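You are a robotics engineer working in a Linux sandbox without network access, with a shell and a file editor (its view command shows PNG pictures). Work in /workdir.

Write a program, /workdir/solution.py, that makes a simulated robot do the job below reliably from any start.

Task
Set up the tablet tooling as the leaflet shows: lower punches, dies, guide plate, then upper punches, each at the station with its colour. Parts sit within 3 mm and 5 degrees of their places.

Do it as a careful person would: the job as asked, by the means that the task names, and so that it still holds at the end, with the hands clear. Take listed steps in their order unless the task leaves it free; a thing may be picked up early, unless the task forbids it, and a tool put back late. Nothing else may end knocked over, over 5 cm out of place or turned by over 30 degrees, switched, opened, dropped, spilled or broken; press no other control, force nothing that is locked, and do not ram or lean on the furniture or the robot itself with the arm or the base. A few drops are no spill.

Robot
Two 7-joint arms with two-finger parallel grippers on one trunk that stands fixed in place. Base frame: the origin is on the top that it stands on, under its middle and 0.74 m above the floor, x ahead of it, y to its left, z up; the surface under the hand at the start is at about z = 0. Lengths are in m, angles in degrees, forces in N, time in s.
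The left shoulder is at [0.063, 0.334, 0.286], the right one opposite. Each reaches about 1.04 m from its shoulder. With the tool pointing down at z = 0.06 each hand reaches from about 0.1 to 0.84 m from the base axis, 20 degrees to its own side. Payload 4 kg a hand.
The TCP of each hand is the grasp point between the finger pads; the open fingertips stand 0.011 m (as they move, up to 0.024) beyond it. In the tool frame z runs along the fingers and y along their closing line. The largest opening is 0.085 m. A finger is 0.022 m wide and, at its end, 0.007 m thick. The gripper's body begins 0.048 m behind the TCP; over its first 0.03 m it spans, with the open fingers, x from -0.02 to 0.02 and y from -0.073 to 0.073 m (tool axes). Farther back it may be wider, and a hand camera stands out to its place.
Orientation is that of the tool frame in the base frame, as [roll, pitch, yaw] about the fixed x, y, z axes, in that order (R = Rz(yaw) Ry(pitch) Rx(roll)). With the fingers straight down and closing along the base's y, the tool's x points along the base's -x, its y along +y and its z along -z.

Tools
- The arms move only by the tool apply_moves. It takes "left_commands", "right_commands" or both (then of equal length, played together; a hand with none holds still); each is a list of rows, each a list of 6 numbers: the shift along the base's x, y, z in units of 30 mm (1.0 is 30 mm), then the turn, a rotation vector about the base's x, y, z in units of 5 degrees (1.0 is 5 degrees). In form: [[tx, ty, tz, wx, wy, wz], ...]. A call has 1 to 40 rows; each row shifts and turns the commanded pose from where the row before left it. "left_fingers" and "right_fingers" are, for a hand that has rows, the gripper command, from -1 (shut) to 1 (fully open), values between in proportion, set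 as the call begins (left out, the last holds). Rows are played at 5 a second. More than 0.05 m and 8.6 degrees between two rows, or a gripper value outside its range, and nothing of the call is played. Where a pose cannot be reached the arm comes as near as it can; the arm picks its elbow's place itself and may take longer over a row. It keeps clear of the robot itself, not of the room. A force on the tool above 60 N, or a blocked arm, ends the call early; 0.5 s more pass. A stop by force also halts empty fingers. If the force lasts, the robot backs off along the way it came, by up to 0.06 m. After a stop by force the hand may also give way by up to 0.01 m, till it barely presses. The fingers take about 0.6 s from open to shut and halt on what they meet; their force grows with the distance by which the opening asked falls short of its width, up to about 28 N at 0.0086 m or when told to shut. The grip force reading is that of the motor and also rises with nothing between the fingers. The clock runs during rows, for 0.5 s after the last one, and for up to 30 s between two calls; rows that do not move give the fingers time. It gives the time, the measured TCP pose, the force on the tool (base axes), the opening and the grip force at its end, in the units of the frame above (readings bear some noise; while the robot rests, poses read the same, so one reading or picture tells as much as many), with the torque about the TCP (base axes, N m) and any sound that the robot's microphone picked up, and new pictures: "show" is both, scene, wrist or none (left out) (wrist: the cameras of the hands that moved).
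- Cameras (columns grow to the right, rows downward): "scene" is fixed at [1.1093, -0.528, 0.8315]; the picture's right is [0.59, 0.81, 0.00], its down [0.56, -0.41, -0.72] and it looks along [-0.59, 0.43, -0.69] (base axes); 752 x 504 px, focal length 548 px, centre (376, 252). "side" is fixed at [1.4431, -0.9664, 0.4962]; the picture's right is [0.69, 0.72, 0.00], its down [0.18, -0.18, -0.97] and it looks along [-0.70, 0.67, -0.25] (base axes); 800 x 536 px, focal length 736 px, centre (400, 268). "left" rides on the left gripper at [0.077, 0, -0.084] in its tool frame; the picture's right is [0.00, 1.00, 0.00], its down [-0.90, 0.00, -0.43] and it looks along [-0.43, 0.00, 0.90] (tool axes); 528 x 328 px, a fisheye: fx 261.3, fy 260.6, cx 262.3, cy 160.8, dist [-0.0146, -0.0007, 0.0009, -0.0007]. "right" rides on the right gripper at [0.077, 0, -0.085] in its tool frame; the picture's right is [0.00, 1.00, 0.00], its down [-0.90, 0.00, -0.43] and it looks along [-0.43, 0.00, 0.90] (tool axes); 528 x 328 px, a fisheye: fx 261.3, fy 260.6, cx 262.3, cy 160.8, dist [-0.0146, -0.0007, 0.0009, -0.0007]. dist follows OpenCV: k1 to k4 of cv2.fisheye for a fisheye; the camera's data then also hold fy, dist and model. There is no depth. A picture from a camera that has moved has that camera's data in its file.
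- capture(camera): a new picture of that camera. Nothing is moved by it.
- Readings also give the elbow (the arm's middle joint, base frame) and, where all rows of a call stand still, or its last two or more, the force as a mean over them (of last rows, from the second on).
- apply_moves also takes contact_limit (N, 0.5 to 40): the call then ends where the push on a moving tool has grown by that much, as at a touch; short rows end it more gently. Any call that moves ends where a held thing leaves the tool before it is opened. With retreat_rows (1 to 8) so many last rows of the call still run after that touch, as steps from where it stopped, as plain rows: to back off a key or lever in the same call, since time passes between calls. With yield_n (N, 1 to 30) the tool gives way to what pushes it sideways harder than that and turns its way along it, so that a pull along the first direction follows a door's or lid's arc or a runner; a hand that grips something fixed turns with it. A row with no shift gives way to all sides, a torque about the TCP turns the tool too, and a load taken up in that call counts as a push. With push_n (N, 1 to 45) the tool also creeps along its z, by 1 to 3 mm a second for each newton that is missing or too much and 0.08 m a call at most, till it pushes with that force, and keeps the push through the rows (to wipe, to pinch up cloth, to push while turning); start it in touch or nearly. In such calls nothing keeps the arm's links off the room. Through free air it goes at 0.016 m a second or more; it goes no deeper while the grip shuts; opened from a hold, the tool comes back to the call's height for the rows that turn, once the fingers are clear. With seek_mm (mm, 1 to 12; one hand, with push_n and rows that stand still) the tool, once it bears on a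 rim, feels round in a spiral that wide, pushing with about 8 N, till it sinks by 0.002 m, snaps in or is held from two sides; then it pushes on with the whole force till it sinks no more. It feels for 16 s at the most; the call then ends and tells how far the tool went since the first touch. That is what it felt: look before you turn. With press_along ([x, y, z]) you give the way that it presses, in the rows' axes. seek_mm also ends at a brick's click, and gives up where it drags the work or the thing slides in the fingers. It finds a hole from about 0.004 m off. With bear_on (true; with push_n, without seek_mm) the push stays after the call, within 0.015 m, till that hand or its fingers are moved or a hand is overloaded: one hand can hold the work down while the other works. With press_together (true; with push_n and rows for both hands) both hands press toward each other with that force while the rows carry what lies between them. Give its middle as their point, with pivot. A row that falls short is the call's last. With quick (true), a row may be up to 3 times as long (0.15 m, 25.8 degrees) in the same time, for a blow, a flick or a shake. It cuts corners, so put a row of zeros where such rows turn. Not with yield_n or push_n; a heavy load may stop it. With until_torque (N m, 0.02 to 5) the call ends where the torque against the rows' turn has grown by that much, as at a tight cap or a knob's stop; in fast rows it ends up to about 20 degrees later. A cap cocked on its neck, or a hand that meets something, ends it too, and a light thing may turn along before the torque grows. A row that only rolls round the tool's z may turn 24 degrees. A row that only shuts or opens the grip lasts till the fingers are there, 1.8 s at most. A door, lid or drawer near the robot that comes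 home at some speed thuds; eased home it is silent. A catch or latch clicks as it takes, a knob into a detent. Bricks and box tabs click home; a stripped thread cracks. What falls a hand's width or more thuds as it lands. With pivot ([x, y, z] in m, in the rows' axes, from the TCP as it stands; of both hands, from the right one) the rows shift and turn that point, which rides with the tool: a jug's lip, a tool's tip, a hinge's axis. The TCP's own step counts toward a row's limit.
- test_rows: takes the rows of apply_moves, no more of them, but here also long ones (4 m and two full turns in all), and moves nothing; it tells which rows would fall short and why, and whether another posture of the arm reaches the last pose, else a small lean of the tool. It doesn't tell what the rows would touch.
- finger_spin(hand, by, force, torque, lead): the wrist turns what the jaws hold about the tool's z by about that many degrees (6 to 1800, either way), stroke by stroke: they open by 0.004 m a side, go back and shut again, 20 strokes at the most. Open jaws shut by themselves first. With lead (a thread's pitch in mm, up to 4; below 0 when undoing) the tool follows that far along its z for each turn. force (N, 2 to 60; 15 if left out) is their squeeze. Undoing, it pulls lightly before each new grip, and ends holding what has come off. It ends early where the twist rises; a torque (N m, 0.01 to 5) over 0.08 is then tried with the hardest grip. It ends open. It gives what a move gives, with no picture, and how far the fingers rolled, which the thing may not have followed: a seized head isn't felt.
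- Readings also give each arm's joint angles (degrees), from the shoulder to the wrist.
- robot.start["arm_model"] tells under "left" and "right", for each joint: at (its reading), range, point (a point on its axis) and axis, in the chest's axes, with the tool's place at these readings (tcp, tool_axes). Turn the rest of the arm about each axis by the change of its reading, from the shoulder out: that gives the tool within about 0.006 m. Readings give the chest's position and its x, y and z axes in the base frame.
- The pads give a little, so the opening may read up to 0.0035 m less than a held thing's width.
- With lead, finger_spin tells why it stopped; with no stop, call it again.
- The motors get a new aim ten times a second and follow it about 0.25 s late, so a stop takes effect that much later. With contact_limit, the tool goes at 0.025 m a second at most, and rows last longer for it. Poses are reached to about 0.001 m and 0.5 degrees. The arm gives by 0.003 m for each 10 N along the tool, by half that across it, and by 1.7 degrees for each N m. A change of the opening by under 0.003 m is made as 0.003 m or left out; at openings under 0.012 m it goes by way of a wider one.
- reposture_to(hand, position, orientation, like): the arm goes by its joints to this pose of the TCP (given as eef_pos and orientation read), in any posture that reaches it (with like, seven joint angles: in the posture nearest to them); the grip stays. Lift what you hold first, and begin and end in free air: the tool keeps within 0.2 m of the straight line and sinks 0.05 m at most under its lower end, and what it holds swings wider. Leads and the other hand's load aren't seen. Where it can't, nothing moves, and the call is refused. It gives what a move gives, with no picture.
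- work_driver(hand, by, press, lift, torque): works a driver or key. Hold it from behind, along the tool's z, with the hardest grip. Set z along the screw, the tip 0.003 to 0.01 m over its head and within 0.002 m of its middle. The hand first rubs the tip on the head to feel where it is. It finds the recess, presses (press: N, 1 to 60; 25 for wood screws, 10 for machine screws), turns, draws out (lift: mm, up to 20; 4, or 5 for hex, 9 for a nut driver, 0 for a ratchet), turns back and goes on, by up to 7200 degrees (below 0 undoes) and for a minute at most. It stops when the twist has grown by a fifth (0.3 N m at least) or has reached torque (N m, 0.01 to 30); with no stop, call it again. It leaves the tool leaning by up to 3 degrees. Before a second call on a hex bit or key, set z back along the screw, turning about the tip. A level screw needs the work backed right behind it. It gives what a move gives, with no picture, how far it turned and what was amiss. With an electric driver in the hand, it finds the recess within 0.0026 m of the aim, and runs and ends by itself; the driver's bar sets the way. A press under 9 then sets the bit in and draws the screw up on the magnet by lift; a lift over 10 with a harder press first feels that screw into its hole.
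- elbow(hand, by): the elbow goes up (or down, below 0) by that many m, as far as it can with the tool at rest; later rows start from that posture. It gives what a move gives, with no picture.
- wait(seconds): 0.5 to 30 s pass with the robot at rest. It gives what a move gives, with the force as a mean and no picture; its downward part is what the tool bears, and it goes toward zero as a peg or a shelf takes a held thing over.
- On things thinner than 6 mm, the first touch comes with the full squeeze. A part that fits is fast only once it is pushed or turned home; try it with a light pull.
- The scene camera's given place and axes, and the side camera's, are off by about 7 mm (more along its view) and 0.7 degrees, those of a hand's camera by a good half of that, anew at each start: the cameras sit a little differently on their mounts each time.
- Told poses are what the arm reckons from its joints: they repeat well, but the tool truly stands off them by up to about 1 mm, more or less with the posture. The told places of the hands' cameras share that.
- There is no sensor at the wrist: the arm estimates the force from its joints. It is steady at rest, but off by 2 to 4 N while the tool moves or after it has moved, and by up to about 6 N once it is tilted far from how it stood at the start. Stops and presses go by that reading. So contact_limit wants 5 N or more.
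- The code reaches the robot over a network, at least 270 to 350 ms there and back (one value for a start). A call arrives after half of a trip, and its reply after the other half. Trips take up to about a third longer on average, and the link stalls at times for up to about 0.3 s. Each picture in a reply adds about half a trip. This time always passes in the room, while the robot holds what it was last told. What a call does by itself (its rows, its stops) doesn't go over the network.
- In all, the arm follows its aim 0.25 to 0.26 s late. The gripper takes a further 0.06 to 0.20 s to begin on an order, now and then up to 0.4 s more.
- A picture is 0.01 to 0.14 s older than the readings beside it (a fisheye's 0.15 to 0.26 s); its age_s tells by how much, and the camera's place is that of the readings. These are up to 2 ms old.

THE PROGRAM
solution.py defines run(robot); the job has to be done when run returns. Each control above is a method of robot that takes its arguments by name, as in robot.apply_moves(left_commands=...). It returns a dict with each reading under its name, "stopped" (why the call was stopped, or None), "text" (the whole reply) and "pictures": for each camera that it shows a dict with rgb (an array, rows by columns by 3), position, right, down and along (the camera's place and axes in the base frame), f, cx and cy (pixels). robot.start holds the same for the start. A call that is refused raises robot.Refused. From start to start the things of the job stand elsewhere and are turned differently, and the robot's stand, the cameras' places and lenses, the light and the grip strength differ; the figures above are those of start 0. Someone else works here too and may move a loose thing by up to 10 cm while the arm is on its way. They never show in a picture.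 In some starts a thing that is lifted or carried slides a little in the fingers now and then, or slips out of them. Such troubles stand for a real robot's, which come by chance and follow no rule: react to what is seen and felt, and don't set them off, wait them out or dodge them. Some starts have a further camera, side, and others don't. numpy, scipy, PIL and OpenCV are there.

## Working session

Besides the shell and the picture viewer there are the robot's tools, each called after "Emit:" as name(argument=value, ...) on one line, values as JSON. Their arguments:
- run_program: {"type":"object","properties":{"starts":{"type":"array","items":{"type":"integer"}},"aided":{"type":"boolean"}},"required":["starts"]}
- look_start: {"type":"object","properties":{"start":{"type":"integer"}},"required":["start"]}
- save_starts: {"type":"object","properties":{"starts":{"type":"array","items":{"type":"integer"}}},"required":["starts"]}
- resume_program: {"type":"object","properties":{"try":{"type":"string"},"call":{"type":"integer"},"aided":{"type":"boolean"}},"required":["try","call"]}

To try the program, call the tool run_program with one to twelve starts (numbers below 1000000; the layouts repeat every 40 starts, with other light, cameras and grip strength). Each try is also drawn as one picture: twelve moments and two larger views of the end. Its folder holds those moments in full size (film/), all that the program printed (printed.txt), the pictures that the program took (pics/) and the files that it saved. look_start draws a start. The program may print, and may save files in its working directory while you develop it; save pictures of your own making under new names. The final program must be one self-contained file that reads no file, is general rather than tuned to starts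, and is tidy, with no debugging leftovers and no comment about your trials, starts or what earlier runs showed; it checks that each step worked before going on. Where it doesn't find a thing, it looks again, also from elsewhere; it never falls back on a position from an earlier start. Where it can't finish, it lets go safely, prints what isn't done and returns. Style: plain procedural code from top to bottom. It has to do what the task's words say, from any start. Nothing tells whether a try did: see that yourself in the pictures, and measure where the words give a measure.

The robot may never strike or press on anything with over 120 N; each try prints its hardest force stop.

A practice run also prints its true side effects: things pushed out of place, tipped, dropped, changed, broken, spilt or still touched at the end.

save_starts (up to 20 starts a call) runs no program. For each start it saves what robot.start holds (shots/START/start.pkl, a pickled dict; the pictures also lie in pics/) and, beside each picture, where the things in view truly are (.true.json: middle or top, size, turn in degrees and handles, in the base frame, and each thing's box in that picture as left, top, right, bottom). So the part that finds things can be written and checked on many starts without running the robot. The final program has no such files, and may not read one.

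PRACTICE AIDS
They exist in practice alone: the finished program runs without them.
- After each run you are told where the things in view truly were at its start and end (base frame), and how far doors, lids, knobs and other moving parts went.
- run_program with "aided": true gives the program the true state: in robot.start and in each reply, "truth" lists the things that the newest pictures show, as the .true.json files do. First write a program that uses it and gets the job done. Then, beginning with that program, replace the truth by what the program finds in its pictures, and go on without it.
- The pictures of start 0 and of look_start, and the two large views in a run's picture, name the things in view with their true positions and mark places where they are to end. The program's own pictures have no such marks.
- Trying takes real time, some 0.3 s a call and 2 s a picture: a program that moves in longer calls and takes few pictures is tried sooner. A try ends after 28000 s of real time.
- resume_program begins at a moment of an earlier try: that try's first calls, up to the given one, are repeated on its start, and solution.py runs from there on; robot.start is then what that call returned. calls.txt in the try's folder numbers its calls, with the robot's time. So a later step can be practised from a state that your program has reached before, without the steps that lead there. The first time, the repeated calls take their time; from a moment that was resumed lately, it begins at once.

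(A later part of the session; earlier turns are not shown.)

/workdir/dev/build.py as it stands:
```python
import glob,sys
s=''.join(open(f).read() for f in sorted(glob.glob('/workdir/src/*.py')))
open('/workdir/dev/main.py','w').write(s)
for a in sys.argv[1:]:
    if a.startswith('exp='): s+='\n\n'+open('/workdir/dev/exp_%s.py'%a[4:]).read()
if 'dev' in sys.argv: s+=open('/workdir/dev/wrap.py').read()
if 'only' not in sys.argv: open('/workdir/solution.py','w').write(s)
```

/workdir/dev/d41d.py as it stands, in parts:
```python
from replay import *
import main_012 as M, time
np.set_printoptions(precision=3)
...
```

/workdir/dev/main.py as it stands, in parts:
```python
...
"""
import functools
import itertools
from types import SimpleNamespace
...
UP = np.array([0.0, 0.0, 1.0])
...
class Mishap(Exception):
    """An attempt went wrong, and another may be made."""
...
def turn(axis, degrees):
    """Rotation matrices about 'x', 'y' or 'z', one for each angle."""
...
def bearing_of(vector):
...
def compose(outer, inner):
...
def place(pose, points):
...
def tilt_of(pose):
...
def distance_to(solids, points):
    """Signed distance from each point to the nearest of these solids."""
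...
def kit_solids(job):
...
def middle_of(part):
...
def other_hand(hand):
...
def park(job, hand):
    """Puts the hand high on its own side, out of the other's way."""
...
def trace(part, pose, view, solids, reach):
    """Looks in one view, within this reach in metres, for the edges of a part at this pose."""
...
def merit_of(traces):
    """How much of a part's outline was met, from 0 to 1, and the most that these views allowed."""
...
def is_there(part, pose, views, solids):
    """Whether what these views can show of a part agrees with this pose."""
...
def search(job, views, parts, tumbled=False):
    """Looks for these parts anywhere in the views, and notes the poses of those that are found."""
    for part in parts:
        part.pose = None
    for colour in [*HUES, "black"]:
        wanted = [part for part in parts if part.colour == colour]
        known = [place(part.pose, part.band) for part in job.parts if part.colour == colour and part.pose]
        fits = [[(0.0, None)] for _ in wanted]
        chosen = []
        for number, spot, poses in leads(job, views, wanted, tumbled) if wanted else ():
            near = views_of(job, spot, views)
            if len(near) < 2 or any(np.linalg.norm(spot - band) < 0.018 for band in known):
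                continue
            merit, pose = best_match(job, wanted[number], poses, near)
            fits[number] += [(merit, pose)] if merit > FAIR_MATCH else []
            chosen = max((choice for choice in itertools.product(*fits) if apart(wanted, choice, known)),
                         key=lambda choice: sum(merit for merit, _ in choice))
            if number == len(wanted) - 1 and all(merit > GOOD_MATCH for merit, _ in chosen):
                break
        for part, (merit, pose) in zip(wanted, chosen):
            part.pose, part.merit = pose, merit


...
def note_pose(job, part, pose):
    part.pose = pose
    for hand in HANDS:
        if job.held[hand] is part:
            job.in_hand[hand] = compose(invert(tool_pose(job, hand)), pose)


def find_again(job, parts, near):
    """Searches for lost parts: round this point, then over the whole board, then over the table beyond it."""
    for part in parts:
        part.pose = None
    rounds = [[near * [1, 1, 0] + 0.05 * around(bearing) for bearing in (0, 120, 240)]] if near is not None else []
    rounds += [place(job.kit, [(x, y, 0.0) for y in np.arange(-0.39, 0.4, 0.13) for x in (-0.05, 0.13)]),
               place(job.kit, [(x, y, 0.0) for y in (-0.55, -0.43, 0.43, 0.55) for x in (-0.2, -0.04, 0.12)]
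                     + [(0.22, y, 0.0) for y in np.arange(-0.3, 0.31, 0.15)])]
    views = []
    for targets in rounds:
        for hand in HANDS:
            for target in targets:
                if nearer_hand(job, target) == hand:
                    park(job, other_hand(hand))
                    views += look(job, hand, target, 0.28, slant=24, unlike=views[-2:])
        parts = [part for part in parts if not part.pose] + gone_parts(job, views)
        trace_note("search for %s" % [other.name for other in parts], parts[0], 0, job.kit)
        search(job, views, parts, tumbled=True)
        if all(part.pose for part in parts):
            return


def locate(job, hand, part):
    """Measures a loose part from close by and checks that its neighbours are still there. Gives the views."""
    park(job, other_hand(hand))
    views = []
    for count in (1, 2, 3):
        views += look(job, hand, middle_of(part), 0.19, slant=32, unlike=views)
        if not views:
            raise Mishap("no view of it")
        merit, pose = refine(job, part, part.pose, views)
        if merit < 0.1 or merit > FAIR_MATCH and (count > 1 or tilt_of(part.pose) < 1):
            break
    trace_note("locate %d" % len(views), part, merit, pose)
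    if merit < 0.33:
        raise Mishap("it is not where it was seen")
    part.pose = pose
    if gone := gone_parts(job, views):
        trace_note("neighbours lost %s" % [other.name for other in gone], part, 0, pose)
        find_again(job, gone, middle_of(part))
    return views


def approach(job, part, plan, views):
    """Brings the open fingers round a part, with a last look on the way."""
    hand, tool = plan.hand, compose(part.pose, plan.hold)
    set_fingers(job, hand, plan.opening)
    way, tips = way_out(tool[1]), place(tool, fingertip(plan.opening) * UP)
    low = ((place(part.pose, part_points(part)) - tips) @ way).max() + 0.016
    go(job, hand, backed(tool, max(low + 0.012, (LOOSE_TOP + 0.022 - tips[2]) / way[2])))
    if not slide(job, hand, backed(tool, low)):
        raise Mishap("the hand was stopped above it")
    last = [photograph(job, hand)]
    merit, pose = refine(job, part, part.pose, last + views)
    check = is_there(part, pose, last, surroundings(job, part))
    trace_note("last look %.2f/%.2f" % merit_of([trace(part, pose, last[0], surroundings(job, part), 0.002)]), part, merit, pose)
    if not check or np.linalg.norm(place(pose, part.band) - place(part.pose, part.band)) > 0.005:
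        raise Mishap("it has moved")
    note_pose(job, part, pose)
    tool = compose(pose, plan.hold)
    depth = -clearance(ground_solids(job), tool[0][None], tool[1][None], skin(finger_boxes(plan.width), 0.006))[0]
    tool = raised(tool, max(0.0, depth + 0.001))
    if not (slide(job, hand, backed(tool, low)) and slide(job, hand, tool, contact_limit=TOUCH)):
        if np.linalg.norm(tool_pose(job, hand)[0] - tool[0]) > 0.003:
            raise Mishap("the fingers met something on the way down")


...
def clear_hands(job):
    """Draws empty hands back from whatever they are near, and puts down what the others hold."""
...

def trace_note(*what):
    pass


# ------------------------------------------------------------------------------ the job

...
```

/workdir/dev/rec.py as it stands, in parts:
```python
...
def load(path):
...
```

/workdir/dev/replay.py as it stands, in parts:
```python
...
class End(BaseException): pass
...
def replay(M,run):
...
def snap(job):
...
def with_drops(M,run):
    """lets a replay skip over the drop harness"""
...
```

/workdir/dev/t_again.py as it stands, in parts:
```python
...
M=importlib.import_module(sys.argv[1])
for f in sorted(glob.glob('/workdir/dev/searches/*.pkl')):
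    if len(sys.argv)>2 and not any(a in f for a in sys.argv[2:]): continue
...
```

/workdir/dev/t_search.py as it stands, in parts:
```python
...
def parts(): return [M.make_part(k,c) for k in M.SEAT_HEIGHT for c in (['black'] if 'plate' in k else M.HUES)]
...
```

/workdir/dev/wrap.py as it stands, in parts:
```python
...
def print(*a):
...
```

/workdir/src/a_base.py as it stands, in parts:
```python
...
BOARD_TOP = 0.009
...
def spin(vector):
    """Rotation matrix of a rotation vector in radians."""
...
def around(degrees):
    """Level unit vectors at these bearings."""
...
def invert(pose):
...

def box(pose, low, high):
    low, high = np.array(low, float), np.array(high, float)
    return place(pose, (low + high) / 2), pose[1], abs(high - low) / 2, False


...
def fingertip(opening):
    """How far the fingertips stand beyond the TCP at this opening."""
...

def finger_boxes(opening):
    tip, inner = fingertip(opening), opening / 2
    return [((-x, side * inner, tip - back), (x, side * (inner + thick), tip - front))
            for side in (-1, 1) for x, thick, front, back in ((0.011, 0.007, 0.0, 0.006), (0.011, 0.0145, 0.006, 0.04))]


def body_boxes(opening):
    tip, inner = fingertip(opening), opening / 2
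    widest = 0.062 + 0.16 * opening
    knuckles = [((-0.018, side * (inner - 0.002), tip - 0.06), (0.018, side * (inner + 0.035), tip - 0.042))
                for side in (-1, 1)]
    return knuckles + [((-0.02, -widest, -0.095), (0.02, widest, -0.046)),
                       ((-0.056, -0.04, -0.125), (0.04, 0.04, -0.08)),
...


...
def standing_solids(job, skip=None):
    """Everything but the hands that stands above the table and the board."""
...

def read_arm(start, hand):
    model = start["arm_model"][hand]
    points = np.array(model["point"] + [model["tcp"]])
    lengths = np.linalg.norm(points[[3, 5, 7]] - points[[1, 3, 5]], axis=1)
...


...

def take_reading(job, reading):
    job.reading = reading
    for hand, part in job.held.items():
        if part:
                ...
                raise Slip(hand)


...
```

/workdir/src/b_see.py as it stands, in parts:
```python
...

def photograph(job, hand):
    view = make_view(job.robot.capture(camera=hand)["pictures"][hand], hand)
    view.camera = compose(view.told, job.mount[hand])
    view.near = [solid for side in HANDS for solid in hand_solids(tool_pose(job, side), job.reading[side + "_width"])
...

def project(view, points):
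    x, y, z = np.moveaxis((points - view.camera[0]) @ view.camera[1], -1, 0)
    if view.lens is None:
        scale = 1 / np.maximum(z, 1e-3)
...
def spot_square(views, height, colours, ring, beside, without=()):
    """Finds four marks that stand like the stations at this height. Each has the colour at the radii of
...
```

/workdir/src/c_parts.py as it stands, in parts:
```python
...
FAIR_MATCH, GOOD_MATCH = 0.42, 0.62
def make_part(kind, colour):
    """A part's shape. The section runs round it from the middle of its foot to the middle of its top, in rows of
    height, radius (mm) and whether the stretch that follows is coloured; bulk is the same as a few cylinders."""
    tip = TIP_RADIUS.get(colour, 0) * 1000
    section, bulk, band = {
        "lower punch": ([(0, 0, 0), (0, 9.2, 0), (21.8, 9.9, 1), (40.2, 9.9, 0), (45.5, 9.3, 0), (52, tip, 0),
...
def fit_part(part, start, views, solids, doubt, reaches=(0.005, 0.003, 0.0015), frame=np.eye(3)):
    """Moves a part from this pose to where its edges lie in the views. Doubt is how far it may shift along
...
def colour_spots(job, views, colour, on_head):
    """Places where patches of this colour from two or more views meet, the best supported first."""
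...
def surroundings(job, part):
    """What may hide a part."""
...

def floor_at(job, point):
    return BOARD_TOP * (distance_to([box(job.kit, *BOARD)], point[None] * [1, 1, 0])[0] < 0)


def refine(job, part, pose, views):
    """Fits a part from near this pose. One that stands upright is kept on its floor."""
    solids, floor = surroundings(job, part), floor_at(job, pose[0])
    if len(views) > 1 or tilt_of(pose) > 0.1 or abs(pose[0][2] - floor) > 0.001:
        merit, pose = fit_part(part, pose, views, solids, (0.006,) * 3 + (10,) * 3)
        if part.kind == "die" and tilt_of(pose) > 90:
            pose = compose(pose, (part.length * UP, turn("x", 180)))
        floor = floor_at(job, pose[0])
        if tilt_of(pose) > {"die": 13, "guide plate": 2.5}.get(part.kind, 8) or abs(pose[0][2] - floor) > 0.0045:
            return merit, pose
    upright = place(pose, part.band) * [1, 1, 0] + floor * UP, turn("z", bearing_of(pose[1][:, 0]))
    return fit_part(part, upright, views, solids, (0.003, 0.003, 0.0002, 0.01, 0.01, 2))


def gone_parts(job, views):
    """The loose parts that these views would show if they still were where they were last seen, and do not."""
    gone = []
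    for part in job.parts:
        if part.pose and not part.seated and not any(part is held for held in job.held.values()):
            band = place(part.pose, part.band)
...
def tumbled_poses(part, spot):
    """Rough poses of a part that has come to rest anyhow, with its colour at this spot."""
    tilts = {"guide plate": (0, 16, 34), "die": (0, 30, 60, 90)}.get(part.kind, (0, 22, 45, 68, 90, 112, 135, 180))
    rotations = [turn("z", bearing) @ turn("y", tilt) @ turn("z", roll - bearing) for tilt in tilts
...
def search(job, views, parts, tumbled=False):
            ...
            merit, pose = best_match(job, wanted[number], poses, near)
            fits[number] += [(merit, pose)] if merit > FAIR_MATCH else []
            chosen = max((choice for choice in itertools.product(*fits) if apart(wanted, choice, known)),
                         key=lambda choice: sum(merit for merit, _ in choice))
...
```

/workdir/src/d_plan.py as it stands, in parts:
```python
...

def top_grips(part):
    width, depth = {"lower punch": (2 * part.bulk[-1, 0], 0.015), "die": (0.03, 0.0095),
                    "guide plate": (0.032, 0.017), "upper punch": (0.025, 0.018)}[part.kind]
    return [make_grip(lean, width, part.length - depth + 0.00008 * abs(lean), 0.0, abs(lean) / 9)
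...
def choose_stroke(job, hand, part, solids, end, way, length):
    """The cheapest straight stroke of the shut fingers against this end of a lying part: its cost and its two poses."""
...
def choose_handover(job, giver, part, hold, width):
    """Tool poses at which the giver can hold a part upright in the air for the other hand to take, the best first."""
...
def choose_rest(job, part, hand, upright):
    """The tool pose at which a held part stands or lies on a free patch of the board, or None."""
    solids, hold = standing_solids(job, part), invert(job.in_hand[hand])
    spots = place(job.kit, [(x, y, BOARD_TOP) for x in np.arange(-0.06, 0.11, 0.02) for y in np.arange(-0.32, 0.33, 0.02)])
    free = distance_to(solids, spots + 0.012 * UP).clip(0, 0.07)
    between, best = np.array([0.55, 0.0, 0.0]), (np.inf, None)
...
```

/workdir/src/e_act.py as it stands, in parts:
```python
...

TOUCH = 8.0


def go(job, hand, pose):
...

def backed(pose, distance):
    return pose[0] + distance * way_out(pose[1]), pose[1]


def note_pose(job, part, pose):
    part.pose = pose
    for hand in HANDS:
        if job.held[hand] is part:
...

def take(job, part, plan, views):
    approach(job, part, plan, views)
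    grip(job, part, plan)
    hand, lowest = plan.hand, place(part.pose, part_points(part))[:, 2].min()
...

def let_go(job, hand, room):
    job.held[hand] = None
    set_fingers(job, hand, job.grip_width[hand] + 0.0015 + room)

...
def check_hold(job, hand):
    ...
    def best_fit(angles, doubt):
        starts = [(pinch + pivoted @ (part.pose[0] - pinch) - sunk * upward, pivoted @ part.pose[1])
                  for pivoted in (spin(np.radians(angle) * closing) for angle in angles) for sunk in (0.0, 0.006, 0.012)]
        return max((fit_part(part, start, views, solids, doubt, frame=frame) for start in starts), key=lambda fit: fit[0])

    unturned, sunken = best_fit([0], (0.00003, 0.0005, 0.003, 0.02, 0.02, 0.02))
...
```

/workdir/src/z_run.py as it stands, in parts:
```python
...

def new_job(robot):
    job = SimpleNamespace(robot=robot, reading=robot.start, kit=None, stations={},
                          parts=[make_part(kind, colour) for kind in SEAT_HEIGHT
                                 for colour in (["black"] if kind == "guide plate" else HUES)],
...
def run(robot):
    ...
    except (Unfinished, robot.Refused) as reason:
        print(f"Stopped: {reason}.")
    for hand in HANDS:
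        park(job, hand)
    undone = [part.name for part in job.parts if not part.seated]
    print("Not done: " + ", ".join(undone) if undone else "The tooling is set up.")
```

```bash
cd /workdir && grep -n "yellow die\|neighbours" runs/014_start150/log.txt | cut -c1-200 | head -30; cat runs/014_start150/printed.txt
```

```text
29:[136 t=323]     yellow die locate 1 m=0.70 at [ 520.9 -362.7   11. ] tilt 0.0 moved [-0.   0.5  0.1] ERR [ 0.9  0.3 -0. ] tilt 0 (136)
30:[136 t=323]     yellow die plan seat right 0.5  at [ 520.9 -362.7   11. ] tilt 0.0 moved [0. 0. 0.] ERR [ 0.9  0.3 -0. ] tilt 0 (136)
31:[140 t=332]     yellow die last look 0.79/0.96 m=0.77 at [ 520.9 -363.    10.8] tilt 0.0 moved [-0.  -0.2 -0.2] ERR [ 0.9  0.  -0.2] tilt 0 (140)
32:[143 t=337]     yellow die grip 29.5 of 30.0  at [ 520.9 -363.    10.8] tilt 0.0 moved [0. 0. 0.] ERR [ 0.9  0.  -0.2] tilt 0 (140)
34:[145 t=340] yellow die: it slipped out of the fingers
35:[153 t=356]     yellow die search for ['yellow die']  at [465.7  75.4  11. ] tilt 0.0 moved [0. 0. 0.] ERR [-54.3 438.4   0. ] tilt 0 (140)
57:[223 t=487]     yellow die locate 1 m=0.80 at [ 586.7 -363.1   11. ] tilt 0.0 moved [-0.3  0.5  0.1] ERR [66.7 -0.1 -0. ] tilt 0 (140)
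58:[223 t=487]     yellow die plan seat right 2.5  at [ 586.7 -363.1   11. ] tilt 0.0 moved [0. 0. 0.] ERR [66.7 -0.1 -0. ] tilt 0 (140)
59:[227 t=500]     yellow die last look 0.77/0.96 m=0.79 at [ 586.6 -363.1   10.9] tilt 0.0 moved [-0.1 -0.1 -0.1] ERR [66.6 -0.1 -0.1] tilt 0 (140)
60:[230 t=506]     yellow die grip 30.0 of 30.0  at [ 586.6 -363.1   10.9] tilt 0.0 moved [0. 0. 0.] ERR [66.6 -0.1 -0.1] tilt 0 (140)
62:[231 t=508] yellow die: it slipped out of the fingers
63:[239 t=522]     yellow die search for ['yellow die']  at [465.7  75.4  11. ] tilt 0.0 moved [0. 0. 0.] ERR [-54.3 438.4   0. ] tilt 0 (140)
64:[241 t=526]     yellow die locate 1 m=0.77 at [ 583.4 -365.5   11. ] tilt 0.0 moved [-0.1 -0.3  0.3] ERR [63.4 -2.5  0. ] tilt 0 (140)
65:[241 t=526]     yellow die plan seat right 4.5  at [ 583.4 -365.5   11. ] tilt 0.0 moved [0. 0. 0.] ERR [63.4 -2.5  0. ] tilt 0 (140)
66:[245 t=536]     yellow die last look 0.77/0.96 m=0.77 at [ 583.5 -365.3   10.9] tilt 0.0 moved [ 0.1  0.2 -0.1] ERR [63.5 -2.3 -0.1] tilt 0 (140)
67:[248 t=542]     yellow die grip 30.0 of 30.0  at [ 583.5 -365.3   10.9] tilt 0.0 moved [0. 0. 0.] ERR [63.5 -2.3 -0.1] tilt 0 (140)
68:[252 t=549]     yellow die in hand kept 0.81 m=0.81 at [492.6 102.7 165.8] tilt 0.3 moved [ 0.  -0.   0.5] ERR [ 0.6  0.7 -0.2] tilt 179 (252)
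69:[255 t=555]     yellow die lowered, short 0.1 drop 3.8 F [-1.3, -0.6, -0.3]  at [492.5 102.2  89.9] tilt 0.2 moved [0. 0. 0.] ERR [  0.5   0.2 -76.1] tilt 179 (252)
70:[260 t=564]     yellow die felt True -0.9  at [492.5 102.3  86. ] tilt 0.0 moved [0. 0. 0.] ERR [  0.5   0.3 -80. ] tilt 179 (252)
[145] yellow die: it slipped out of the fingers
[231] yellow die: it slipped out of the fingers
[364] red upper punch: it slipped out of the fingers
[470] The tooling is set up.
[470] real 1509 cpu 111
```

```bash
cd /workdir && python3 dev/slips.py 013 | cut -c1-220; python3 dev/slips.py 014 | cut -c1-220; cat dev/slips.py
```

```text
013_start126 yellow die calls after grip 2 dt 3.7 apply_moves from  485.4 -363.3   20.1 tcp [ 485. -363.  156.] -> (' 487.2 -369.3   20. ', '0.0')
013_start130 red lower punch calls after grip 1 dt 1.7 apply_moves from  679. -341.   44. tcp [ 676. -341.  104.] -> (' 677.8 -341.5   44. ', '0.0')
013_start134 red die calls after grip 1 dt 1.8 apply_moves from  595.3 -113.3   19.8 tcp [ 595. -113.   61.] -> (' 595.2 -113.3   20. ', '0.0')
013_start142 yellow lower punch calls after grip 4 dt 14.8 reposture_to from  5.898e+02 -1.000e-01  2.558e+02 tcp [601. 118. 261.] -> ('641.9  64.9  17.8', '89.1')
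013_start144 red lower punch calls after grip 1 dt 1.7 apply_moves from  697.8 -234.2   44.  tcp [ 694. -234.  104.] -> (' 699. -234.   44.', '0.0')
013_start149 yellow lower punch calls after grip 1 dt 1.8 apply_moves from 675.2  -9.9  44.1 tcp [673.  -8. 104.] -> ('674.3 -10.2  44. ', '0.0')
013_start149 red die calls after grip 1 dt 1.8 apply_moves from  495.1 -107.5   19.9 tcp [ 495. -108.   60.] -> (' 492.7 -109.    20.1', '0.0')
013_start149 green upper punch calls after grip 3 dt 5.5 reposture_to from 540.6 259.3  56.6 tcp [543. 184. 279.] -> ('578.1 248.4  20. ', '86.4')
014_start121 green die calls after grip 2 dt 3.3 apply_moves from 457.1 -29.7  20.1 tcp [457. -30. 156.] -> ('458.2 -32.7  20. ', '0.0')
014_start121 guide plate calls after grip 2 dt 2.8 apply_moves from 652.7 344.   27.7 tcp [653. 343. 121.] -> ('652.7 343.9  27.7', '0.0')
014_start121 red upper punch calls after grip 2 dt 3.5 apply_moves from 452.2 559.3  10.  tcp [454. 560. 148.] -> ('501.1 596.2  10. ', '86.0')
014_start135 blue lower punch calls after grip 3 dt 5.3 reposture_to from  644.9 -274.    43.9 tcp [ 628. -214.  208.] -> ('548.6 -46.5  77.9', '31.6')
014_start135 yellow die calls after grip 2 dt 3.3 apply_moves from  573.8 -404.4   16.8 tcp [ 574. -405.  156.] -> (' 575.2 -402.1   20. ', '0.0')
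014_start137 blue lower punch calls after grip 2 dt 2.9 apply_moves from  644.8 -125.1   43.9 tcp [ 645. -125.  165.] -> (' 642.1 -124.5   45.3', '15.8')
014_start137 yellow die calls after grip 3 dt 5.6 reposture_to from  483.2 -193.3   20.  tcp [578. -35. 230.] -> ('589.  -35.1  20. ', '0.0')
014_start137 yellow die calls after grip 2 dt 3.0 apply_moves from 589.1 -35.1  20.  tcp [586. -36. 132.] -> ('589.7 -35.1  20. ', '0.0')
014_start150 yellow die calls after grip 2 dt 2.8 apply_moves from  520.9 -363.    10.8 tcp [ 521. -363.  108.] -> (' 586.7 -363.1   11. ', '0.0')
014_start150 yellow die calls after grip 1 dt 1.6 apply_moves from  586.6 -363.1   10.9 tcp [ 586. -363.   51.] -> (' 583.4 -365.5   11. ', '0.0')
014_start150 red upper punch calls after grip 2 dt 3.3 apply_moves from 432.5 453.1  20.4 tcp [382. 456. 147.] -> ('426.9 452.5  19.9', '88.2')
import sys,glob,re,pickle,numpy as np
sys.path.insert(0,'/workdir/dev')
def recs(d):
    out=[]
    with open(d+'/rec.pkl','rb') as f:
        while True:
            try: out.append(pickle.load(f))
            except EOFError: return out
for pat in sys.argv[1:]:
  for d in sorted(glob.glob('/workdir/runs/%s_start*'%pat)):
    T=open(d+'/log.txt').read(); R=None
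    for m in re.finditer(r'\[(\d+) t=(\d+)\] (.*): it slipped',T):
        if '[%s t=%s] TESTDROP'%(m[1],m[2]) in T: continue
        R=R or recs(d); n=int(m[1])
        g=list(re.finditer(r'\[(\d+) t=(\d+)\] +%s grip .*? at \[(.*?)\]'%m[3],T[:m.start()]))[-1]
        nx=re.search(r'%s locate.*? at \[(.*?)\] tilt (\S+)'%m[3],T[m.end():])
        r=R[n][2]; h=R[n][1].get('hand') or ('left' if 'left_commands' in R[n][1] else 'right')
        print(d[-12:],m[3],'calls after grip',n-int(g[1]),'dt %.1f'%(r['clock']-R[int(g[1])][2]['clock']),R[n][0],'from',g[3],'tcp',np.round(np.array(r[h+'_eef_pos'])*1e3),'->',nx and (nx[1],nx[2]))
```

```bash
cd /workdir && grep -A3 "TESTDROP guide" runs/012_*/log.txt | cut -c1-210 | head -60; cat dev/exp_drop.py
```

```text
runs/012_start23/log.txt:[353 t=876] TESTDROP guide plate f=0.59 [ 52.  95. 159.]
runs/012_start23/log.txt-[353 t=876] guide plate: it slipped out of the fingers
runs/012_start23/log.txt-[499 t=1199]     guide plate locate m=0.81 at [613.5 117.   65.4] tilt 53.7 moved [ 0.1 -1.2  0.4] ERR [-0.5  0.   0.4] tilt 54 (499)
runs/012_start23/log.txt-[499 t=1199]     guide plate plan seat left 2.3  at [613.5 117.   65.4] tilt 53.7 moved [0. 0. 0.] ERR [-0.5  0.   0.4] tilt 54 (499)
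--
runs/012_start34/log.txt:[405 t=915] TESTDROP guide plate f=0.64 [ 38.  91. 162.]
runs/012_start34/log.txt-[405 t=915] guide plate: it slipped out of the fingers
runs/012_start34/log.txt-[612 t=1398] Stopped: the guide plate could not be seated.
runs/012_start34/log.txt-[613 t=1417] Not done: guide plate, red upper punch, yellow upper punch, green upper punch, blue upper punch
--
runs/012_start4/log.txt:[424 t=995] TESTDROP guide plate f=0.51 [ 83.  80. 159.]
runs/012_start4/log.txt-[424 t=995] guide plate: it slipped out of the fingers
runs/012_start4/log.txt-[435 t=1019]     guide plate locate m=0.85 at [651.9 105.7  34.1] tilt 6.6 moved [-0.  -0.5 -0.1] ERR [-0.1 -0.3  0.1] tilt 7 (435)
runs/012_start4/log.txt-[435 t=1019]     guide plate plan seat left 0.7  at [651.9 105.7  34.1] tilt 6.6 moved [0. 0. 0.] ERR [-0.1 -0.3  0.1] tilt 7 (435)
--
runs/012_start77/log.txt:[306 t=713] TESTDROP guide plate f=0.39 [ 54. 159. 149.]
runs/012_start77/log.txt-[306 t=713] guide plate: it slipped out of the fingers
runs/012_start77/log.txt-[315 t=727] guide plate: no view of it
runs/012_start77/log.txt-[325 t=749]     guide plate locate m=0.80 at [612.4 221.9  27.9] tilt 0.0 moved [-0.3 -0.3 -0.4] ERR [-0.6 -0.1 -0.1] tilt 0 (325)
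--
runs/012_start9/log.txt:[398 t=946] TESTDROP guide plate f=0.87 [  8.  35. 167.]
runs/012_start9/log.txt-[398 t=946] guide plate: it slipped out of the fingers
runs/012_start9/log.txt-[443 t=1042]     guide plate locate m=0.62 at [582.4 259.2  55. ] tilt 32.4 moved [-0.1  0.9 -0.5] ERR [11.4 -0.8 19. ] tilt 148 (443)
runs/012_start9/log.txt-[443 t=1042]     guide plate plan seat left 2.3  at [582.4 259.2  55. ] tilt 32.4 moved [0. 0. 0.] ERR [11.4 -0.8 19. ] tilt 148 (443)
_take=take
_rng=np.random.default_rng()
def take(job,part,plan,views):
    _take(job,part,plan,views)
    if part.attempts>1 or plan.purpose!='seat' or _rng.random()>(0.7 if part.kind=='guide plate' else 0.3): return
    hand=plan.hand; now=job.commanded[hand]; seat=raised(seat_of(job,hand,part),hover_height(part))
    f=_rng.uniform(0.15,0.95); way=seat[0]-part.pose[0]
    pose=now[0]+way*[f,f,min(1,1.4*f)]+0.01*UP, spin(np.r_[_rng.normal(size=2)*0.17,0])@now[1]
    if not travel(job,hand,pose): return
    job.held[hand]=None; v=unit(way*[1,1,0])*_rng.uniform(0.3,1.0)
    take_reading(job,job.robot.apply_moves(**{hand+'_commands':[[v[0],v[1],0.1,0,0,0]]*3+[[0.]*6],hand+'_fingers':0.3}))
    job.commanded[hand]=tool_pose(job,hand)
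    print('TESTDROP',part.name,'f=%.2f'%f,np.round(place(invert(job.kit),part.pose[0])*1e3))
    raise Slip(hand)
```

```bash
cd /workdir && ls runs/012_start34 runs/012_start34/film | head -40; python3 - <<'EOF'
import sys,pickle
sys.path.insert(0,'/workdir/dev')
f=open('/workdir/runs/012_start34/rec.pkl','rb'); n=0; last=None
while True:
    try: name,kw,r=pickle.load(f)
    except EOFError: break
    if isinstance(r,dict) and n>405:
        for t in r.get('truth') or []:
            if 'plate' in t['name'] and (t['centre'],t['tilt'])!=last: last=(t['centre'],t['tilt']); print(n,t)
    n+=1
EOF
```

```text
runs/012_start34:
calls.txt
film
film.png
log.txt
pics
printed.txt
rec.pkl
solution.py

runs/012_start34/film:
00_0s.png
01_52s.png
02_102s.png
03_181s.png
04_251s.png
05_354s.png
06_443s.png
07_615s.png
08_844s.png
09_1059s.png
10_1240s.png
11_1417s.png
406 {'name': 'punch guide plate', 'centre': [0.609, 0.067, 0.066], 'size': [0.112, 0.112, 0.038], 'yaw': 160.0, 'tilt': 56, 'foot_top_z': [0.0, 0.132]}
```

```bash
cd /workdir && cat > dev/collect_plate.py <<'EOF'
"""views taken after the plate's drop, with a job snapshot from the first search"""
import sys,pickle,importlib,re,os
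sys.path.insert(0,'/workdir/dev')
from replay import *
for run in sys.argv[1:]:
    M=importlib.import_module('main_012'); importlib.reload(M)
    M.print=lambda *a:None
    with_drops(M,run)
    _s=M.search; items=[]
    def search(job,views,parts,*a,**k):
        if [p.kind for p in parts]==['guide plate']:
            items.append((snap(job),list(views),[p.name for p in parts],dict(job.robot.truth),job.robot.n))
            if len(items)>2: raise End(0)
        return _s(job,views,parts,*a,**k)
    M.search=search
    try: replay(M,run)
    except Exception as e: print('ERR',run,repr(e))
    pickle.dump(items,open('/workdir/dev/searches/'+os.path.basename(run)+'.pkl','wb'))
    print(run,len(items),flush=True)
EOF
(python3 dev/collect_plate.py /workdir/runs/012_start{34,9} > /tmp/cs1.txt 2>&1 & python3 dev/collect_plate.py /workdir/runs/012_start23 > /tmp/cs2.txt 2>&1; wait); cat /tmp/cs1.txt /tmp/cs2.txt; python3 dev/t_again.py main_014 012_
```

```text
replay ends at 0
/workdir/runs/012_start34 3
replay ends at 0
/workdir/runs/012_start9 3
replay ends at 0
/workdir/runs/012_start23 3
012_start23 360 3 guide plate NONE true [614. 117.  65.] 54 cpu 0.3
012_start23 392 17 guide plate NONE true [614. 117.  65.] 54 cpu 11.7
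012_start23 428 34 guide plate NONE true [614. 117.  65.] 54 cpu 13.7
012_start34 412 3 guide plate NONE true [609.  67.  66.] 56 cpu 1.6
012_start34 442 17 guide plate NONE true [609.  67.  66.] 56 cpu 9.7
012_start34 478 34 guide plate NONE true [609.  67.  66.] 56 cpu 12.8
012_start9 406 3 guide plate NONE true [571. 260.  36.] 148 cpu 0.4
012_start9 438 17 guide plate m=0.61 tilt 32 err [11.5 -1.7 19.6] true [571. 260.  36.] 148 cpu 8.9
012_start9 459 3 guide plate NONE true [571. 260.  36.] 148 cpu 0.3
```

```bash
cd /workdir && python3 - <<'EOF'
import re
p='src/c_parts.py'; s=open(p).read()
old=s[s.index('def refine(job'):s.index('def gone_parts')]
new='''def refine(job, part, pose, views):
    """Fits a part from near this pose. One that stands upright is kept on its floor."""
    solids, floor = surroundings(job, part), floor_at(job, pose[0])
    fits = []
    if len(views) > 1 or tilt_of(pose) > 0.1 or abs(pose[0][2] - floor) > 0.001:
        merit, pose = fit_part(part, pose, views, solids, (0.006,) * 3 + (10,) * 3)
        if part.kind == "die" and tilt_of(pose) > 90:
            pose = compose(pose, (part.length * UP, turn("x", 180)))
        floor = floor_at(job, pose[0])
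        if tilt_of(pose) > {"die": 13, "guide plate": 2.5}.get(part.kind, 8) or abs(pose[0][2] - floor) > 0.0045:
            if merit > GOOD_MATCH or tilt_of(pose) > 25 or pose[0][2] > floor + 0.015:
                return merit, pose
            fits.append((merit, pose))
    upright = place(pose, part.band) * [1, 1, 0] + floor * UP, turn("z", bearing_of(pose[1][:, 0]))
    fits.append(fit_part(part, upright, views, solids, (0.003, 0.003, 0.0002, 0.01, 0.01, 2)))
    return max(fits, key=lambda fit: fit[0])


'''
s=s.replace(old,new)
s=s.replace('{"guide plate": (0, 16, 34), ','{"guide plate": (0, 16, 34, 54), ')
s=s.replace('''            fits[number] += [(merit, pose)] if merit > FAIR_MATCH else []
''','''            if merit > FAIR_MATCH and distance_to(kit_solids(job), place(pose, [wanted[number].band]))[0] > -0.004:
                fits[number].append((merit, pose))
''')
open(p,'w').write(s)
EOF
python3 dev/build.py only && (python3 dev/t_again.py main 012_ > /tmp/a1.txt & python3 dev/t_again.py main 014_ > /tmp/a2.txt; wait); cat /tmp/a1.txt /tmp/a2.txt
```

```text
012_start23 360 3 guide plate NONE true [614. 117.  65.] 54 cpu 0.3
012_start23 392 17 guide plate m=0.44 tilt 53 err [-1.3 -0.3  0.3] true [614. 117.  65.] 54 cpu 17.9
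012_start23 428 34 guide plate m=0.67 tilt 53 err [-0.6 -0.4 -0.1] true [614. 117.  65.] 54 cpu 6.7
012_start34 412 3 guide plate NONE true [609.  67.  66.] 56 cpu 2.6
012_start34 442 17 guide plate m=0.74 tilt 57 err [ 0.2 -0.9 -0.2] true [609.  67.  66.] 56 cpu 4.9
012_start34 478 34 guide plate m=0.65 tilt 56 err [ 0.  -1.4 -1. ] true [609.  67.  66.] 56 cpu 5.9
012_start9 406 3 guide plate NONE true [571. 260.  36.] 148 cpu 0.4
012_start9 438 17 guide plate m=0.61 tilt 32 err [11.5 -1.7 19.6] true [571. 260.  36.] 148 cpu 10.3
012_start9 459 3 guide plate NONE true [571. 260.  36.] 148 cpu 0.3
014_start121 150 3 red die m=0.78 tilt 0 err [ 0.3  0.3 -0.3] true [521. -61.  20.] 0 cpu 0.9
014_start121 194 3 green die m=0.77 tilt 0 err [ 1.3  0.3 -0.2] true [457. -33.  20.] 0 cpu 0.5
014_start121 290 3 guide plate m=0.76 tilt 0 err [ 0.3  0.9 -0.2] true [652. 343.  28.] 0 cpu 0.5
014_start121 402 3 red upper punch m=0.67 tilt 88 err [ 1.   0.7 -0.8] true [452. 558.  11.] 87 cpu 0.7
014_start121 424 3 red upper punch m=0.74 tilt 87 err [ 0.9  1.2 -0.9] true [500. 595.  11.] 87 cpu 1.0
014_start124 305 3 red upper punch m=0.64 tilt 93 err [-0.6 -3.2  2.1] true [591. 439.  13.] 90 cpu 0.6
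014_start135 63 3 blue lower punch NONE true [ 634. -236.   60.] 0 cpu 2.0
014_start135 150 3 blue lower punch m=0.72 tilt 0 err [-0.5  0.1 -1.9] true [ 634. -236.   60.] 0 cpu 1.4
014_start135 191 3 yellow die m=0.71 tilt 0 err [ 0.3  1.7 -0.3] true [ 575. -403.   20.] 0 cpu 0.9
014_start137 87 3 blue lower punch m=0.71 tilt 13 err [-0.4 -0.6  0.3] true [ 639. -123.   49.] 13 cpu 0.7
014_start137 155 3 blue lower punch m=0.69 tilt 0 err [ 0.1 -0.5  0.1] true [ 645. -125.   44.] 0 cpu 0.4
014_start137 267 3 yellow die m=0.72 tilt 0 err [ 0.4 -0.2 -0. ] true [589. -35.  20.] 0 cpu 0.8
014_start137 289 3 yellow die m=0.71 tilt 0 err [ 0.8 -0.3  0. ] true [589. -35.  20.] 0 cpu 0.5
014_start139 192 3 green die m=0.85 tilt 0 err [0.1 1.  0.1] true [477. -99.  20.] 0 cpu 0.8
014_start150 153 3 yellow die m=0.73 tilt 0 err [67.  -0.5 -0.1] true [ 520. -363.   11.] 0 cpu 0.9
014_start150 239 3 yellow die m=0.73 tilt 0 err [63.5 -2.2 -0.3] true [ 520. -363.   11.] 0 cpu 0.9
014_start150 373 3 red upper punch NONE true [426. 452.  20.] 87 cpu 0.0
014_start150 410 17 red upper punch m=0.72 tilt 86 err [ 0.7 -0.1 -0.7] true [426. 452.  20.] 87 cpu 2.0
014_start150 428 3 red upper punch m=0.72 tilt 87 err [ 0.8 -0.1 -0.2] true [507. 454.  19.] 87 cpu 0.6
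014_start153 353 3 red upper punch m=0.65 tilt 89 err [1.5 1.4 0.4] true [452. 506.  10.] 87 cpu 0.6
014_start156 362 3 red upper punch m=0.78 tilt 80 err [-0.2  0.1 -0.6] true [488. 499.  13.] 79 cpu 0.9
014_start157 335 3 red upper punch m=0.79 tilt 86 err [ 0.3 -0.2 -1.6] true [477. 505.  11.] 87 cpu 0.6
```

```bash
cd /workdir && python3 - <<'EOF'
p='src/e_act.py'; s=open(p).read()
def rep(a,b):
    global s
    assert s.count(a)==1,(s.count(a),a)
    s=s.replace(a,b)
rep('''        find_again(job, gone, middle_of(part))
    return views
''','''        find_again(job, gone, middle_of(part))
        if not (park(job, other_hand(hand)) and part.pose):
            raise Mishap("things round it have moved")
    return views
''')
rep('''    merit, pose = refine(job, part, part.pose, last + views)
    check = is_there(part, pose, last, surroundings(job, part))
    trace_note("last look %.2f/%.2f" % merit_of([trace(part, pose, last[0], surroundings(job, part), 0.002)]), part, merit, pose)
    if not check or np.linalg.norm(place(pose, part.band) - place(part.pose, part.band)) > 0.005:
''','''    _, pose = refine(job, part, part.pose, last + views)
    shift = np.linalg.norm(place(pose, part.band) - place(part.pose, part.band))
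    trace_note("last look %.2f/%.2f" % merit_of([trace(part, pose, last[0], surroundings(job, part), 0.002)]), part, _, pose)
    if shift > 0.005 or not is_there(part, pose, last, surroundings(job, part)):
''')
rep('''    merit, pose = refine(job, part, part.pose, views)
    trace_note("offered", part, merit, pose)
''','''    _, pose = refine(job, part, part.pose, views)
    trace_note("offered", part, _, pose)
''')
open(p,'w').write(s)
p='src/z_run.py'; s=open(p).read()
rep('''        print(f"Stopped: {reason}.")
''','''        print(f"Stopped: {reason}.")
        with contextlib.suppress(Slip, robot.Refused):
            clear_hands(job)
''')
open(p,'w').write(s)
p='src/a_base.py'; s=open(p).read()
rep('import functools\n','import contextlib\nimport functools\n')
open(p,'w').write(s)
EOF
cat > dev/build.py <<'EOF'
import glob,sys,re
s=''.join(open(f).read() for f in sorted(glob.glob('/workdir/src/*.py')))
open('/workdir/dev/main.py','w').write(s)
final=re.sub(r'(?m)^ *trace_note\(.*\n','',s.replace('def trace_note(*what):\n    pass\n\n\n','').replace('part.pose, part.merit = pose, merit','part.pose = pose').replace('for part, (merit, pose) in zip(wanted, chosen)','for part, (_, pose) in zip(wanted, chosen)')).rstrip('\n')+'\n'
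assert 'trace_note' not in final
open('/workdir/dev/final.py','w').write(final)
for a in sys.argv[1:]:
    if a.startswith('exp='): s+='\n\n'+open('/workdir/dev/exp_%s.py'%a[4:]).read()
if 'dev' in sys.argv: s+=open('/workdir/dev/wrap.py').read()
else: s=final
if 'only' not in sys.argv: open('/workdir/solution.py','w').write(s)
EOF
python3 dev/build.py only; awk 'length>120{print FILENAME":"FNR": "length}' dev/final.py | wc -l; grep -n '.\{121,\}' src/*.py | grep -v trace_note
```

```text
21
src/a_base.py:229:        solids.append(box(compose(job.kit, (np.array([foot, y, 0.0]), turn("y", -32))), (-0.02, -0.05, 0.0), (0.0, 0.05, 0.315)))
src/a_base.py:346:            if "held thing left" in (reading["stopped"] or "") or reading[hand + "_width"] < job.grip_width[hand] - 0.004:
src/b_see.py:89:    facing = ((out - pixels) * normals).sum(1) * np.linalg.norm(points - view.camera[0], axis=1) / (1e-4 * view.focal[0])
src/b_see.py:184:        return (values[:3] * [0.003, 0.003, 0.007], spin(values[3:6] * 0.006)), middle + values[6:9] * [0.03, 0.03, 0.0003], \
src/b_see.py:230:    return max(((middle * [1, 1, 0], turn("z", bearing + 45 + quarter)) for quarter in range(0, 360, 90)), key=whiteness)
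src/c_parts.py:23:                           length=section[-1, 0] / 1000, band=band / 1000 * UP, pose=None, seated=False, attempts=0, failures=[])
src/c_parts.py:136:        _, _, stats, middles = cv2.connectedComponentsWithStats(cv2.morphologyEx(mask, cv2.MORPH_CLOSE, np.ones((5, 5))))
src/c_parts.py:272:    """Spots at which one of these parts of a colour may be, with its number and its rough poses; the likely ones first."""
src/c_parts.py:274:        match, middle, bearing, _ = spot_square(views, 0.024, ["black"], [(0, 0.008)], [(0.012, 0.017)], kit_solids(job))
src/c_parts.py:278:        for spot, (number, part) in itertools.product(colour_spots(job, views, parts[0].colour, False), enumerate(parts)):
src/c_parts.py:281:        for spot, (number, part) in itertools.product(colour_spots(job, views, parts[0].colour, True)[:5], enumerate(parts)):
src/d_plan.py:11:    return SimpleNamespace(width=width, cost=cost, hold=(height * UP + (bite - fingertip(width)) * rotation[:, 2], rotation))
src/d_plan.py:48:    """What it costs to grip or let go at each of these tool poses and to rise from there; infinite where it cannot be."""
src/d_plan.py:146:        effort, stroke = choose_stroke(job, hand, part, solids, end, way, length) if cost + 1 < limit else (np.inf, None)
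src/d_plan.py:192:        if plan and plan.cost < limit and (purpose != "pass" or any(choose_handover(job, hand, part, plan.hold, plan.width))):
src/d_plan.py:200:    spots = place(job.kit, [(x, y, BOARD_TOP) for x in np.arange(-0.06, 0.11, 0.02) for y in np.arange(-0.32, 0.33, 0.02)])
src/d_plan.py:210:        costs = rate(job, hand, (poses[0] + 0.002 * UP, poses[1]), job.grip_width[hand], job.grip_width[hand] + 0.02, solids, 0.12)
src/e_act.py:185:                  for pivoted in (spin(np.radians(angle) * closing) for angle in angles) for sunk in (0.0, 0.006, 0.012)]
src/e_act.py:186:        return max((fit_part(part, start, views, solids, doubt, frame=frame) for start in starts), key=lambda fit: fit[0])
src/e_act.py:231:    for nudge in [np.zeros(3)] + list(0.0013 * around([0, 180, 90, 270])) + list(0.0026 * around(np.arange(30, 360, 60))):
src/e_act.py:248:    """Touches the top of a part that has left the fingers at its place. It is seated if the top is at the right height."""
```

```bash
cd /workdir && python3 - <<'EOF'
def edit(p,pairs):
    s=open(p).read()
    for a,b in pairs:
        assert s.count(a)==1,(p,s.count(a),a)
        s=s.replace(a,b)
    open(p,'w').write(s)
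edit('src/a_base.py',[
('''        solids.append(box(compose(job.kit, (np.array([foot, y, 0.0]), turn("y", -32))), (-0.02, -0.05, 0.0), (0.0, 0.05, 0.315)))
''','''        slope = compose(job.kit, (np.array([foot, y, 0.0]), turn("y", -32)))
        solids.append(box(slope, (-0.02, -0.05, 0.0), (0.0, 0.05, 0.315)))
'''),
('''            if "held thing left" in (reading["stopped"] or "") or reading[hand + "_width"] < job.grip_width[hand] - 0.004:
''','''            shut = reading[hand + "_width"] < job.grip_width[hand] - 0.004
            if shut or "held thing left" in (reading["stopped"] or ""):
'''),
('''def take_reading(job, reading):
''','''def take_reading(job, reading):
    """Notes the robot's reply to a move, and checks that the hands still hold what they held."""
'''),
('''def box(pose, low, high):
''','''def box(pose, low, high):
    """A solid is its centre, its axes, its half sizes and whether it is round about its z."""
'''),
('''def finger_boxes(opening):
    tip, inner = fingertip(opening), opening / 2
    return [((-x, side * inner, tip - back), (x, side * (inner + thick), tip - front))
            for side in (-1, 1) for x, thick, front, back in ((0.011, 0.007, 0.0, 0.006), (0.011, 0.0145, 0.006, 0.04))]
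''','''def finger_boxes(opening):
    """The fingers in the tool frame, as opposite corners of boxes."""
    tip, inner = fingertip(opening), opening / 2
    return [((-0.011, side * inner, tip - back), (0.011, side * (inner + thick), tip - front))
            for side in (-1, 1) for thick, front, back in ((0.007, 0.0, 0.006), (0.0145, 0.006, 0.04))]
'''),
('''def body_boxes(opening):
''','''def body_boxes(opening):
    """The knuckles, the gripper's body, the camera and the wrist, likewise."""
'''),
('''def read_arm(start, hand):
''','''def read_arm(start, hand):
    """An arm's shoulder, the lengths of its upper arm, forearm and hand, and the sense of its roll joints."""
'''),
])
edit('src/b_see.py',[
('''    facing = ((out - pixels) * normals).sum(1) * np.linalg.norm(points - view.camera[0], axis=1) / (1e-4 * view.focal[0])
''','''    ranges = np.linalg.norm(points - view.camera[0], axis=1)
    facing = ((out - pixels) * normals).sum(1) * ranges / (1e-4 * view.focal[0])
'''),
('''        return (values[:3] * [0.003, 0.003, 0.007], spin(values[3:6] * 0.006)), middle + values[6:9] * [0.03, 0.03, 0.0003], \\
            bearing + values[9] * 15
''','''        mount = values[:3] * [0.003, 0.003, 0.007], spin(values[3:6] * 0.006)
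        return mount, middle + values[6:9] * [0.03, 0.03, 0.0003], bearing + values[9] * 15
'''),
('''    return max(((middle * [1, 1, 0], turn("z", bearing + 45 + quarter)) for quarter in range(0, 360, 90)), key=whiteness)
''','''    frames = [(middle * [1, 1, 0], turn("z", bearing + 45 + quarter)) for quarter in range(0, 360, 90)]
    return max(frames, key=whiteness)
'''),
('''def photograph(job, hand):
''','''def photograph(job, hand):
    """A view from this hand's camera, with the parts of both hands that may hide things in it."""
'''),
('''def project(view, points):
''','''def project(view, points):
    """The pixels at which these points appear."""
'''),
])
edit('src/c_parts.py',[
('''                           length=section[-1, 0] / 1000, band=band / 1000 * UP, pose=None, seated=False, attempts=0, failures=[])
''','''                           length=section[-1, 0] / 1000, band=band / 1000 * UP,
                           pose=None, seated=False, attempts=0, failures=[])
'''),
('''    height, radius (mm) and whether the stretch that follows is coloured; bulk is the same as a few cylinders."""
''','''    height, radius (mm) and whether the stretch that follows is coloured; bulk is the same as a few cylinders
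    (radius, foot, top), and band is the middle of its colour."""
'''),
('''        _, _, stats, middles = cv2.connectedComponentsWithStats(cv2.morphologyEx(mask, cv2.MORPH_CLOSE, np.ones((5, 5))))
''','''        mask = cv2.morphologyEx(mask, cv2.MORPH_CLOSE, np.ones((5, 5)))
        _, _, stats, middles = cv2.connectedComponentsWithStats(mask)
'''),
('''    """Spots at which one of these parts of a colour may be, with its number and its rough poses; the likely ones first."""
    if parts[0].kind == "guide plate":
        match, middle, bearing, _ = spot_square(views, 0.024, ["black"], [(0, 0.008)], [(0.012, 0.017)], kit_solids(job))
''','''    """Where these parts of one colour may be, the likely places first: a part's number, a spot and rough poses."""
    colour = parts[0].colour
    if parts[0].kind == "guide plate":
        match, middle, bearing, _ = spot_square(views, 0.024, [colour], [(0, 0.008)], [(0.012, 0.017)], kit_solids(job))
'''),
('colour_spots(job, views, parts[0].colour, False)','colour_spots(job, views, colour, False)'),
('colour_spots(job, views, parts[0].colour, True)','colour_spots(job, views, colour, True)'),
('''def floor_at(job, point):
''','''def floor_at(job, point):
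    """The height of the board or the table under this point."""
'''),
])
edit('src/d_plan.py',[
('''    return SimpleNamespace(width=width, cost=cost, hold=(height * UP + (bite - fingertip(width)) * rotation[:, 2], rotation))
''','''    position = height * UP + (bite - fingertip(width)) * rotation[:, 2]
    return SimpleNamespace(width=width, cost=cost, hold=(position, rotation))
'''),
('''def top_grips(part):
''','''def top_grips(part):
    """Grips on a part's upper end, with which it can be seated."""
'''),
('''    """What it costs to grip or let go at each of these tool poses and to rise from there; infinite where it cannot be."""
''','''    """What it costs to grip or let go at each of these tool poses and rise from there; infinite where impossible."""
'''),
('''        effort, stroke = choose_stroke(job, hand, part, solids, end, way, length) if cost + 1 < limit else (np.inf, None)
        if cost + effort < limit:
            limit = cost + effort
            best = SimpleNamespace(cost=limit / 5, hand=hand, stroke=stroke)
''','''        if cost + 1 < limit:
            effort, stroke = choose_stroke(job, hand, part, solids, end, way, length)
            if cost + effort < limit:
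                limit = cost + effort
                best = SimpleNamespace(cost=limit / 5, hand=hand, stroke=stroke)
'''),
('''        if plan and plan.cost < limit and (purpose != "pass" or any(choose_handover(job, hand, part, plan.hold, plan.width))):
            best, plan.purpose, plan.cost = plan, purpose, trouble + plan.cost
''','''        if not plan or plan.cost >= limit:
            continue
        if purpose != "pass" or any(choose_handover(job, hand, part, plan.hold, plan.width)):
            best, plan.purpose, plan.cost = plan, purpose, trouble + plan.cost
'''),
('''    solids, hold = standing_solids(job, part), invert(job.in_hand[hand])
    spots = place(job.kit, [(x, y, BOARD_TOP) for x in np.arange(-0.06, 0.11, 0.02) for y in np.arange(-0.32, 0.33, 0.02)])
''','''    solids, hold, width = standing_solids(job, part), invert(job.in_hand[hand]), job.grip_width[hand]
    spots = place(job.kit, [(x, y, BOARD_TOP) for x in np.arange(-0.06, 0.11, 0.02)
                            for y in np.arange(-0.32, 0.33, 0.02)])
'''),
('job.grip_width[hand], job.grip_width[hand] + 0.02, solids, 0.12)','width, width + 0.02, solids, 0.12)'),
])
edit('src/e_act.py',[
('''        starts = [(pinch + pivoted @ (part.pose[0] - pinch) - sunk * upward, pivoted @ part.pose[1])
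                  for pivoted in (spin(np.radians(angle) * closing) for angle in angles) for sunk in (0.0, 0.006, 0.012)]
        return max((fit_part(part, start, views, solids, doubt, frame=frame) for start in starts), key=lambda fit: fit[0])
''','''        swings = [spin(np.radians(angle) * closing) for angle in angles]
        starts = [(pinch + swing @ (part.pose[0] - pinch) - sunk * upward, swing @ part.pose[1])
                  for swing in swings for sunk in (0.0, 0.006, 0.012)]
        fits = [fit_part(part, start, views, solids, doubt, frame=frame) for start in starts]
        return max(fits, key=lambda fit: fit[0])
'''),
('''    for nudge in [np.zeros(3)] + list(0.0013 * around([0, 180, 90, 270])) + list(0.0026 * around(np.arange(30, 360, 60))):
''','''    short = 0.0
    for nudge in NUDGES:
'''),
('''TOUCH = 8.0
''','''TOUCH = 8.0
NUDGES = np.vstack([np.zeros(3), 0.0013 * around([0, 180, 90, 270]), 0.0026 * around(np.arange(30, 360, 60))])
'''),
('''    """Touches the top of a part that has left the fingers at its place. It is seated if the top is at the right height."""
''','''    """Touches the top of a part that has left the fingers at its place. Tells whether it is at the seated height."""
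'''),
('''def take(job, part, plan, views):
''','''def take(job, part, plan, views):
    """Grips a part and lifts it clear of everything round it."""
'''),
('''def let_go(job, hand, room):
''','''def let_go(job, hand, room):
    """Opens the fingers by this much more than what they hold."""
'''),
('''def backed(pose, distance):
''','''def backed(pose, distance):
    """A tool pose drawn back from what lies between the fingers."""
'''),
('''def note_pose(job, part, pose):
''','''def note_pose(job, part, pose):
    """Notes a part's newly measured pose, also relative to any hand that holds it."""
'''),
])
edit('src/z_run.py',[
('''def new_job(robot):
''','''def new_job(robot):
    """All that is known of the robot, the kit and the parts as the work goes on."""
'''),
])
EOF
python3 dev/build.py only; grep -n '.\{121,\}' dev/final.py; python3 - <<'EOF'
import ast,re,collections
src=open('/workdir/dev/final.py').read(); t=ast.parse(src)
names=collections.Counter(n.id for n in ast.walk(t) if isinstance(n,ast.Name) and isinstance(n.ctx,ast.Load))
for n in t.body:
    if isinstance(n,(ast.FunctionDef,ast.ClassDef)) and not names[n.name]: print('unused def',n.name)
    if isinstance(n,ast.Assign):
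        for x in ast.walk(n.targets[0]):
            if isinstance(x,ast.Name) and not names[x.id]: print('unused const',x.id)
    if isinstance(n,(ast.Import,ast.ImportFrom)):
        for a in n.names:
            if not names[a.asname or a.name]: print('unused import',a.name)
    if isinstance(n,ast.FunctionDef):
        st={x.id for x in ast.walk(n) if isinstance(x,ast.Name) and isinstance(x.ctx,ast.Store)}|{a.arg for a in n.args.args}
        ld={x.id for x in ast.walk(n) if isinstance(x,ast.Name) and isinstance(x.ctx,ast.Load)}
        if st-ld-{'_'}: print(n.name,'unused',st-ld-{'_'})
print(len(src.split('\n')))
EOF
```

```text
unused def run
1616
```

```bash
cd /workdir && python3 dev/build.py dev && cp dev/main.py dev/main_015.py && python3 -c "import ast;ast.parse(open('solution.py').read())"
```

```text
(no output)
```

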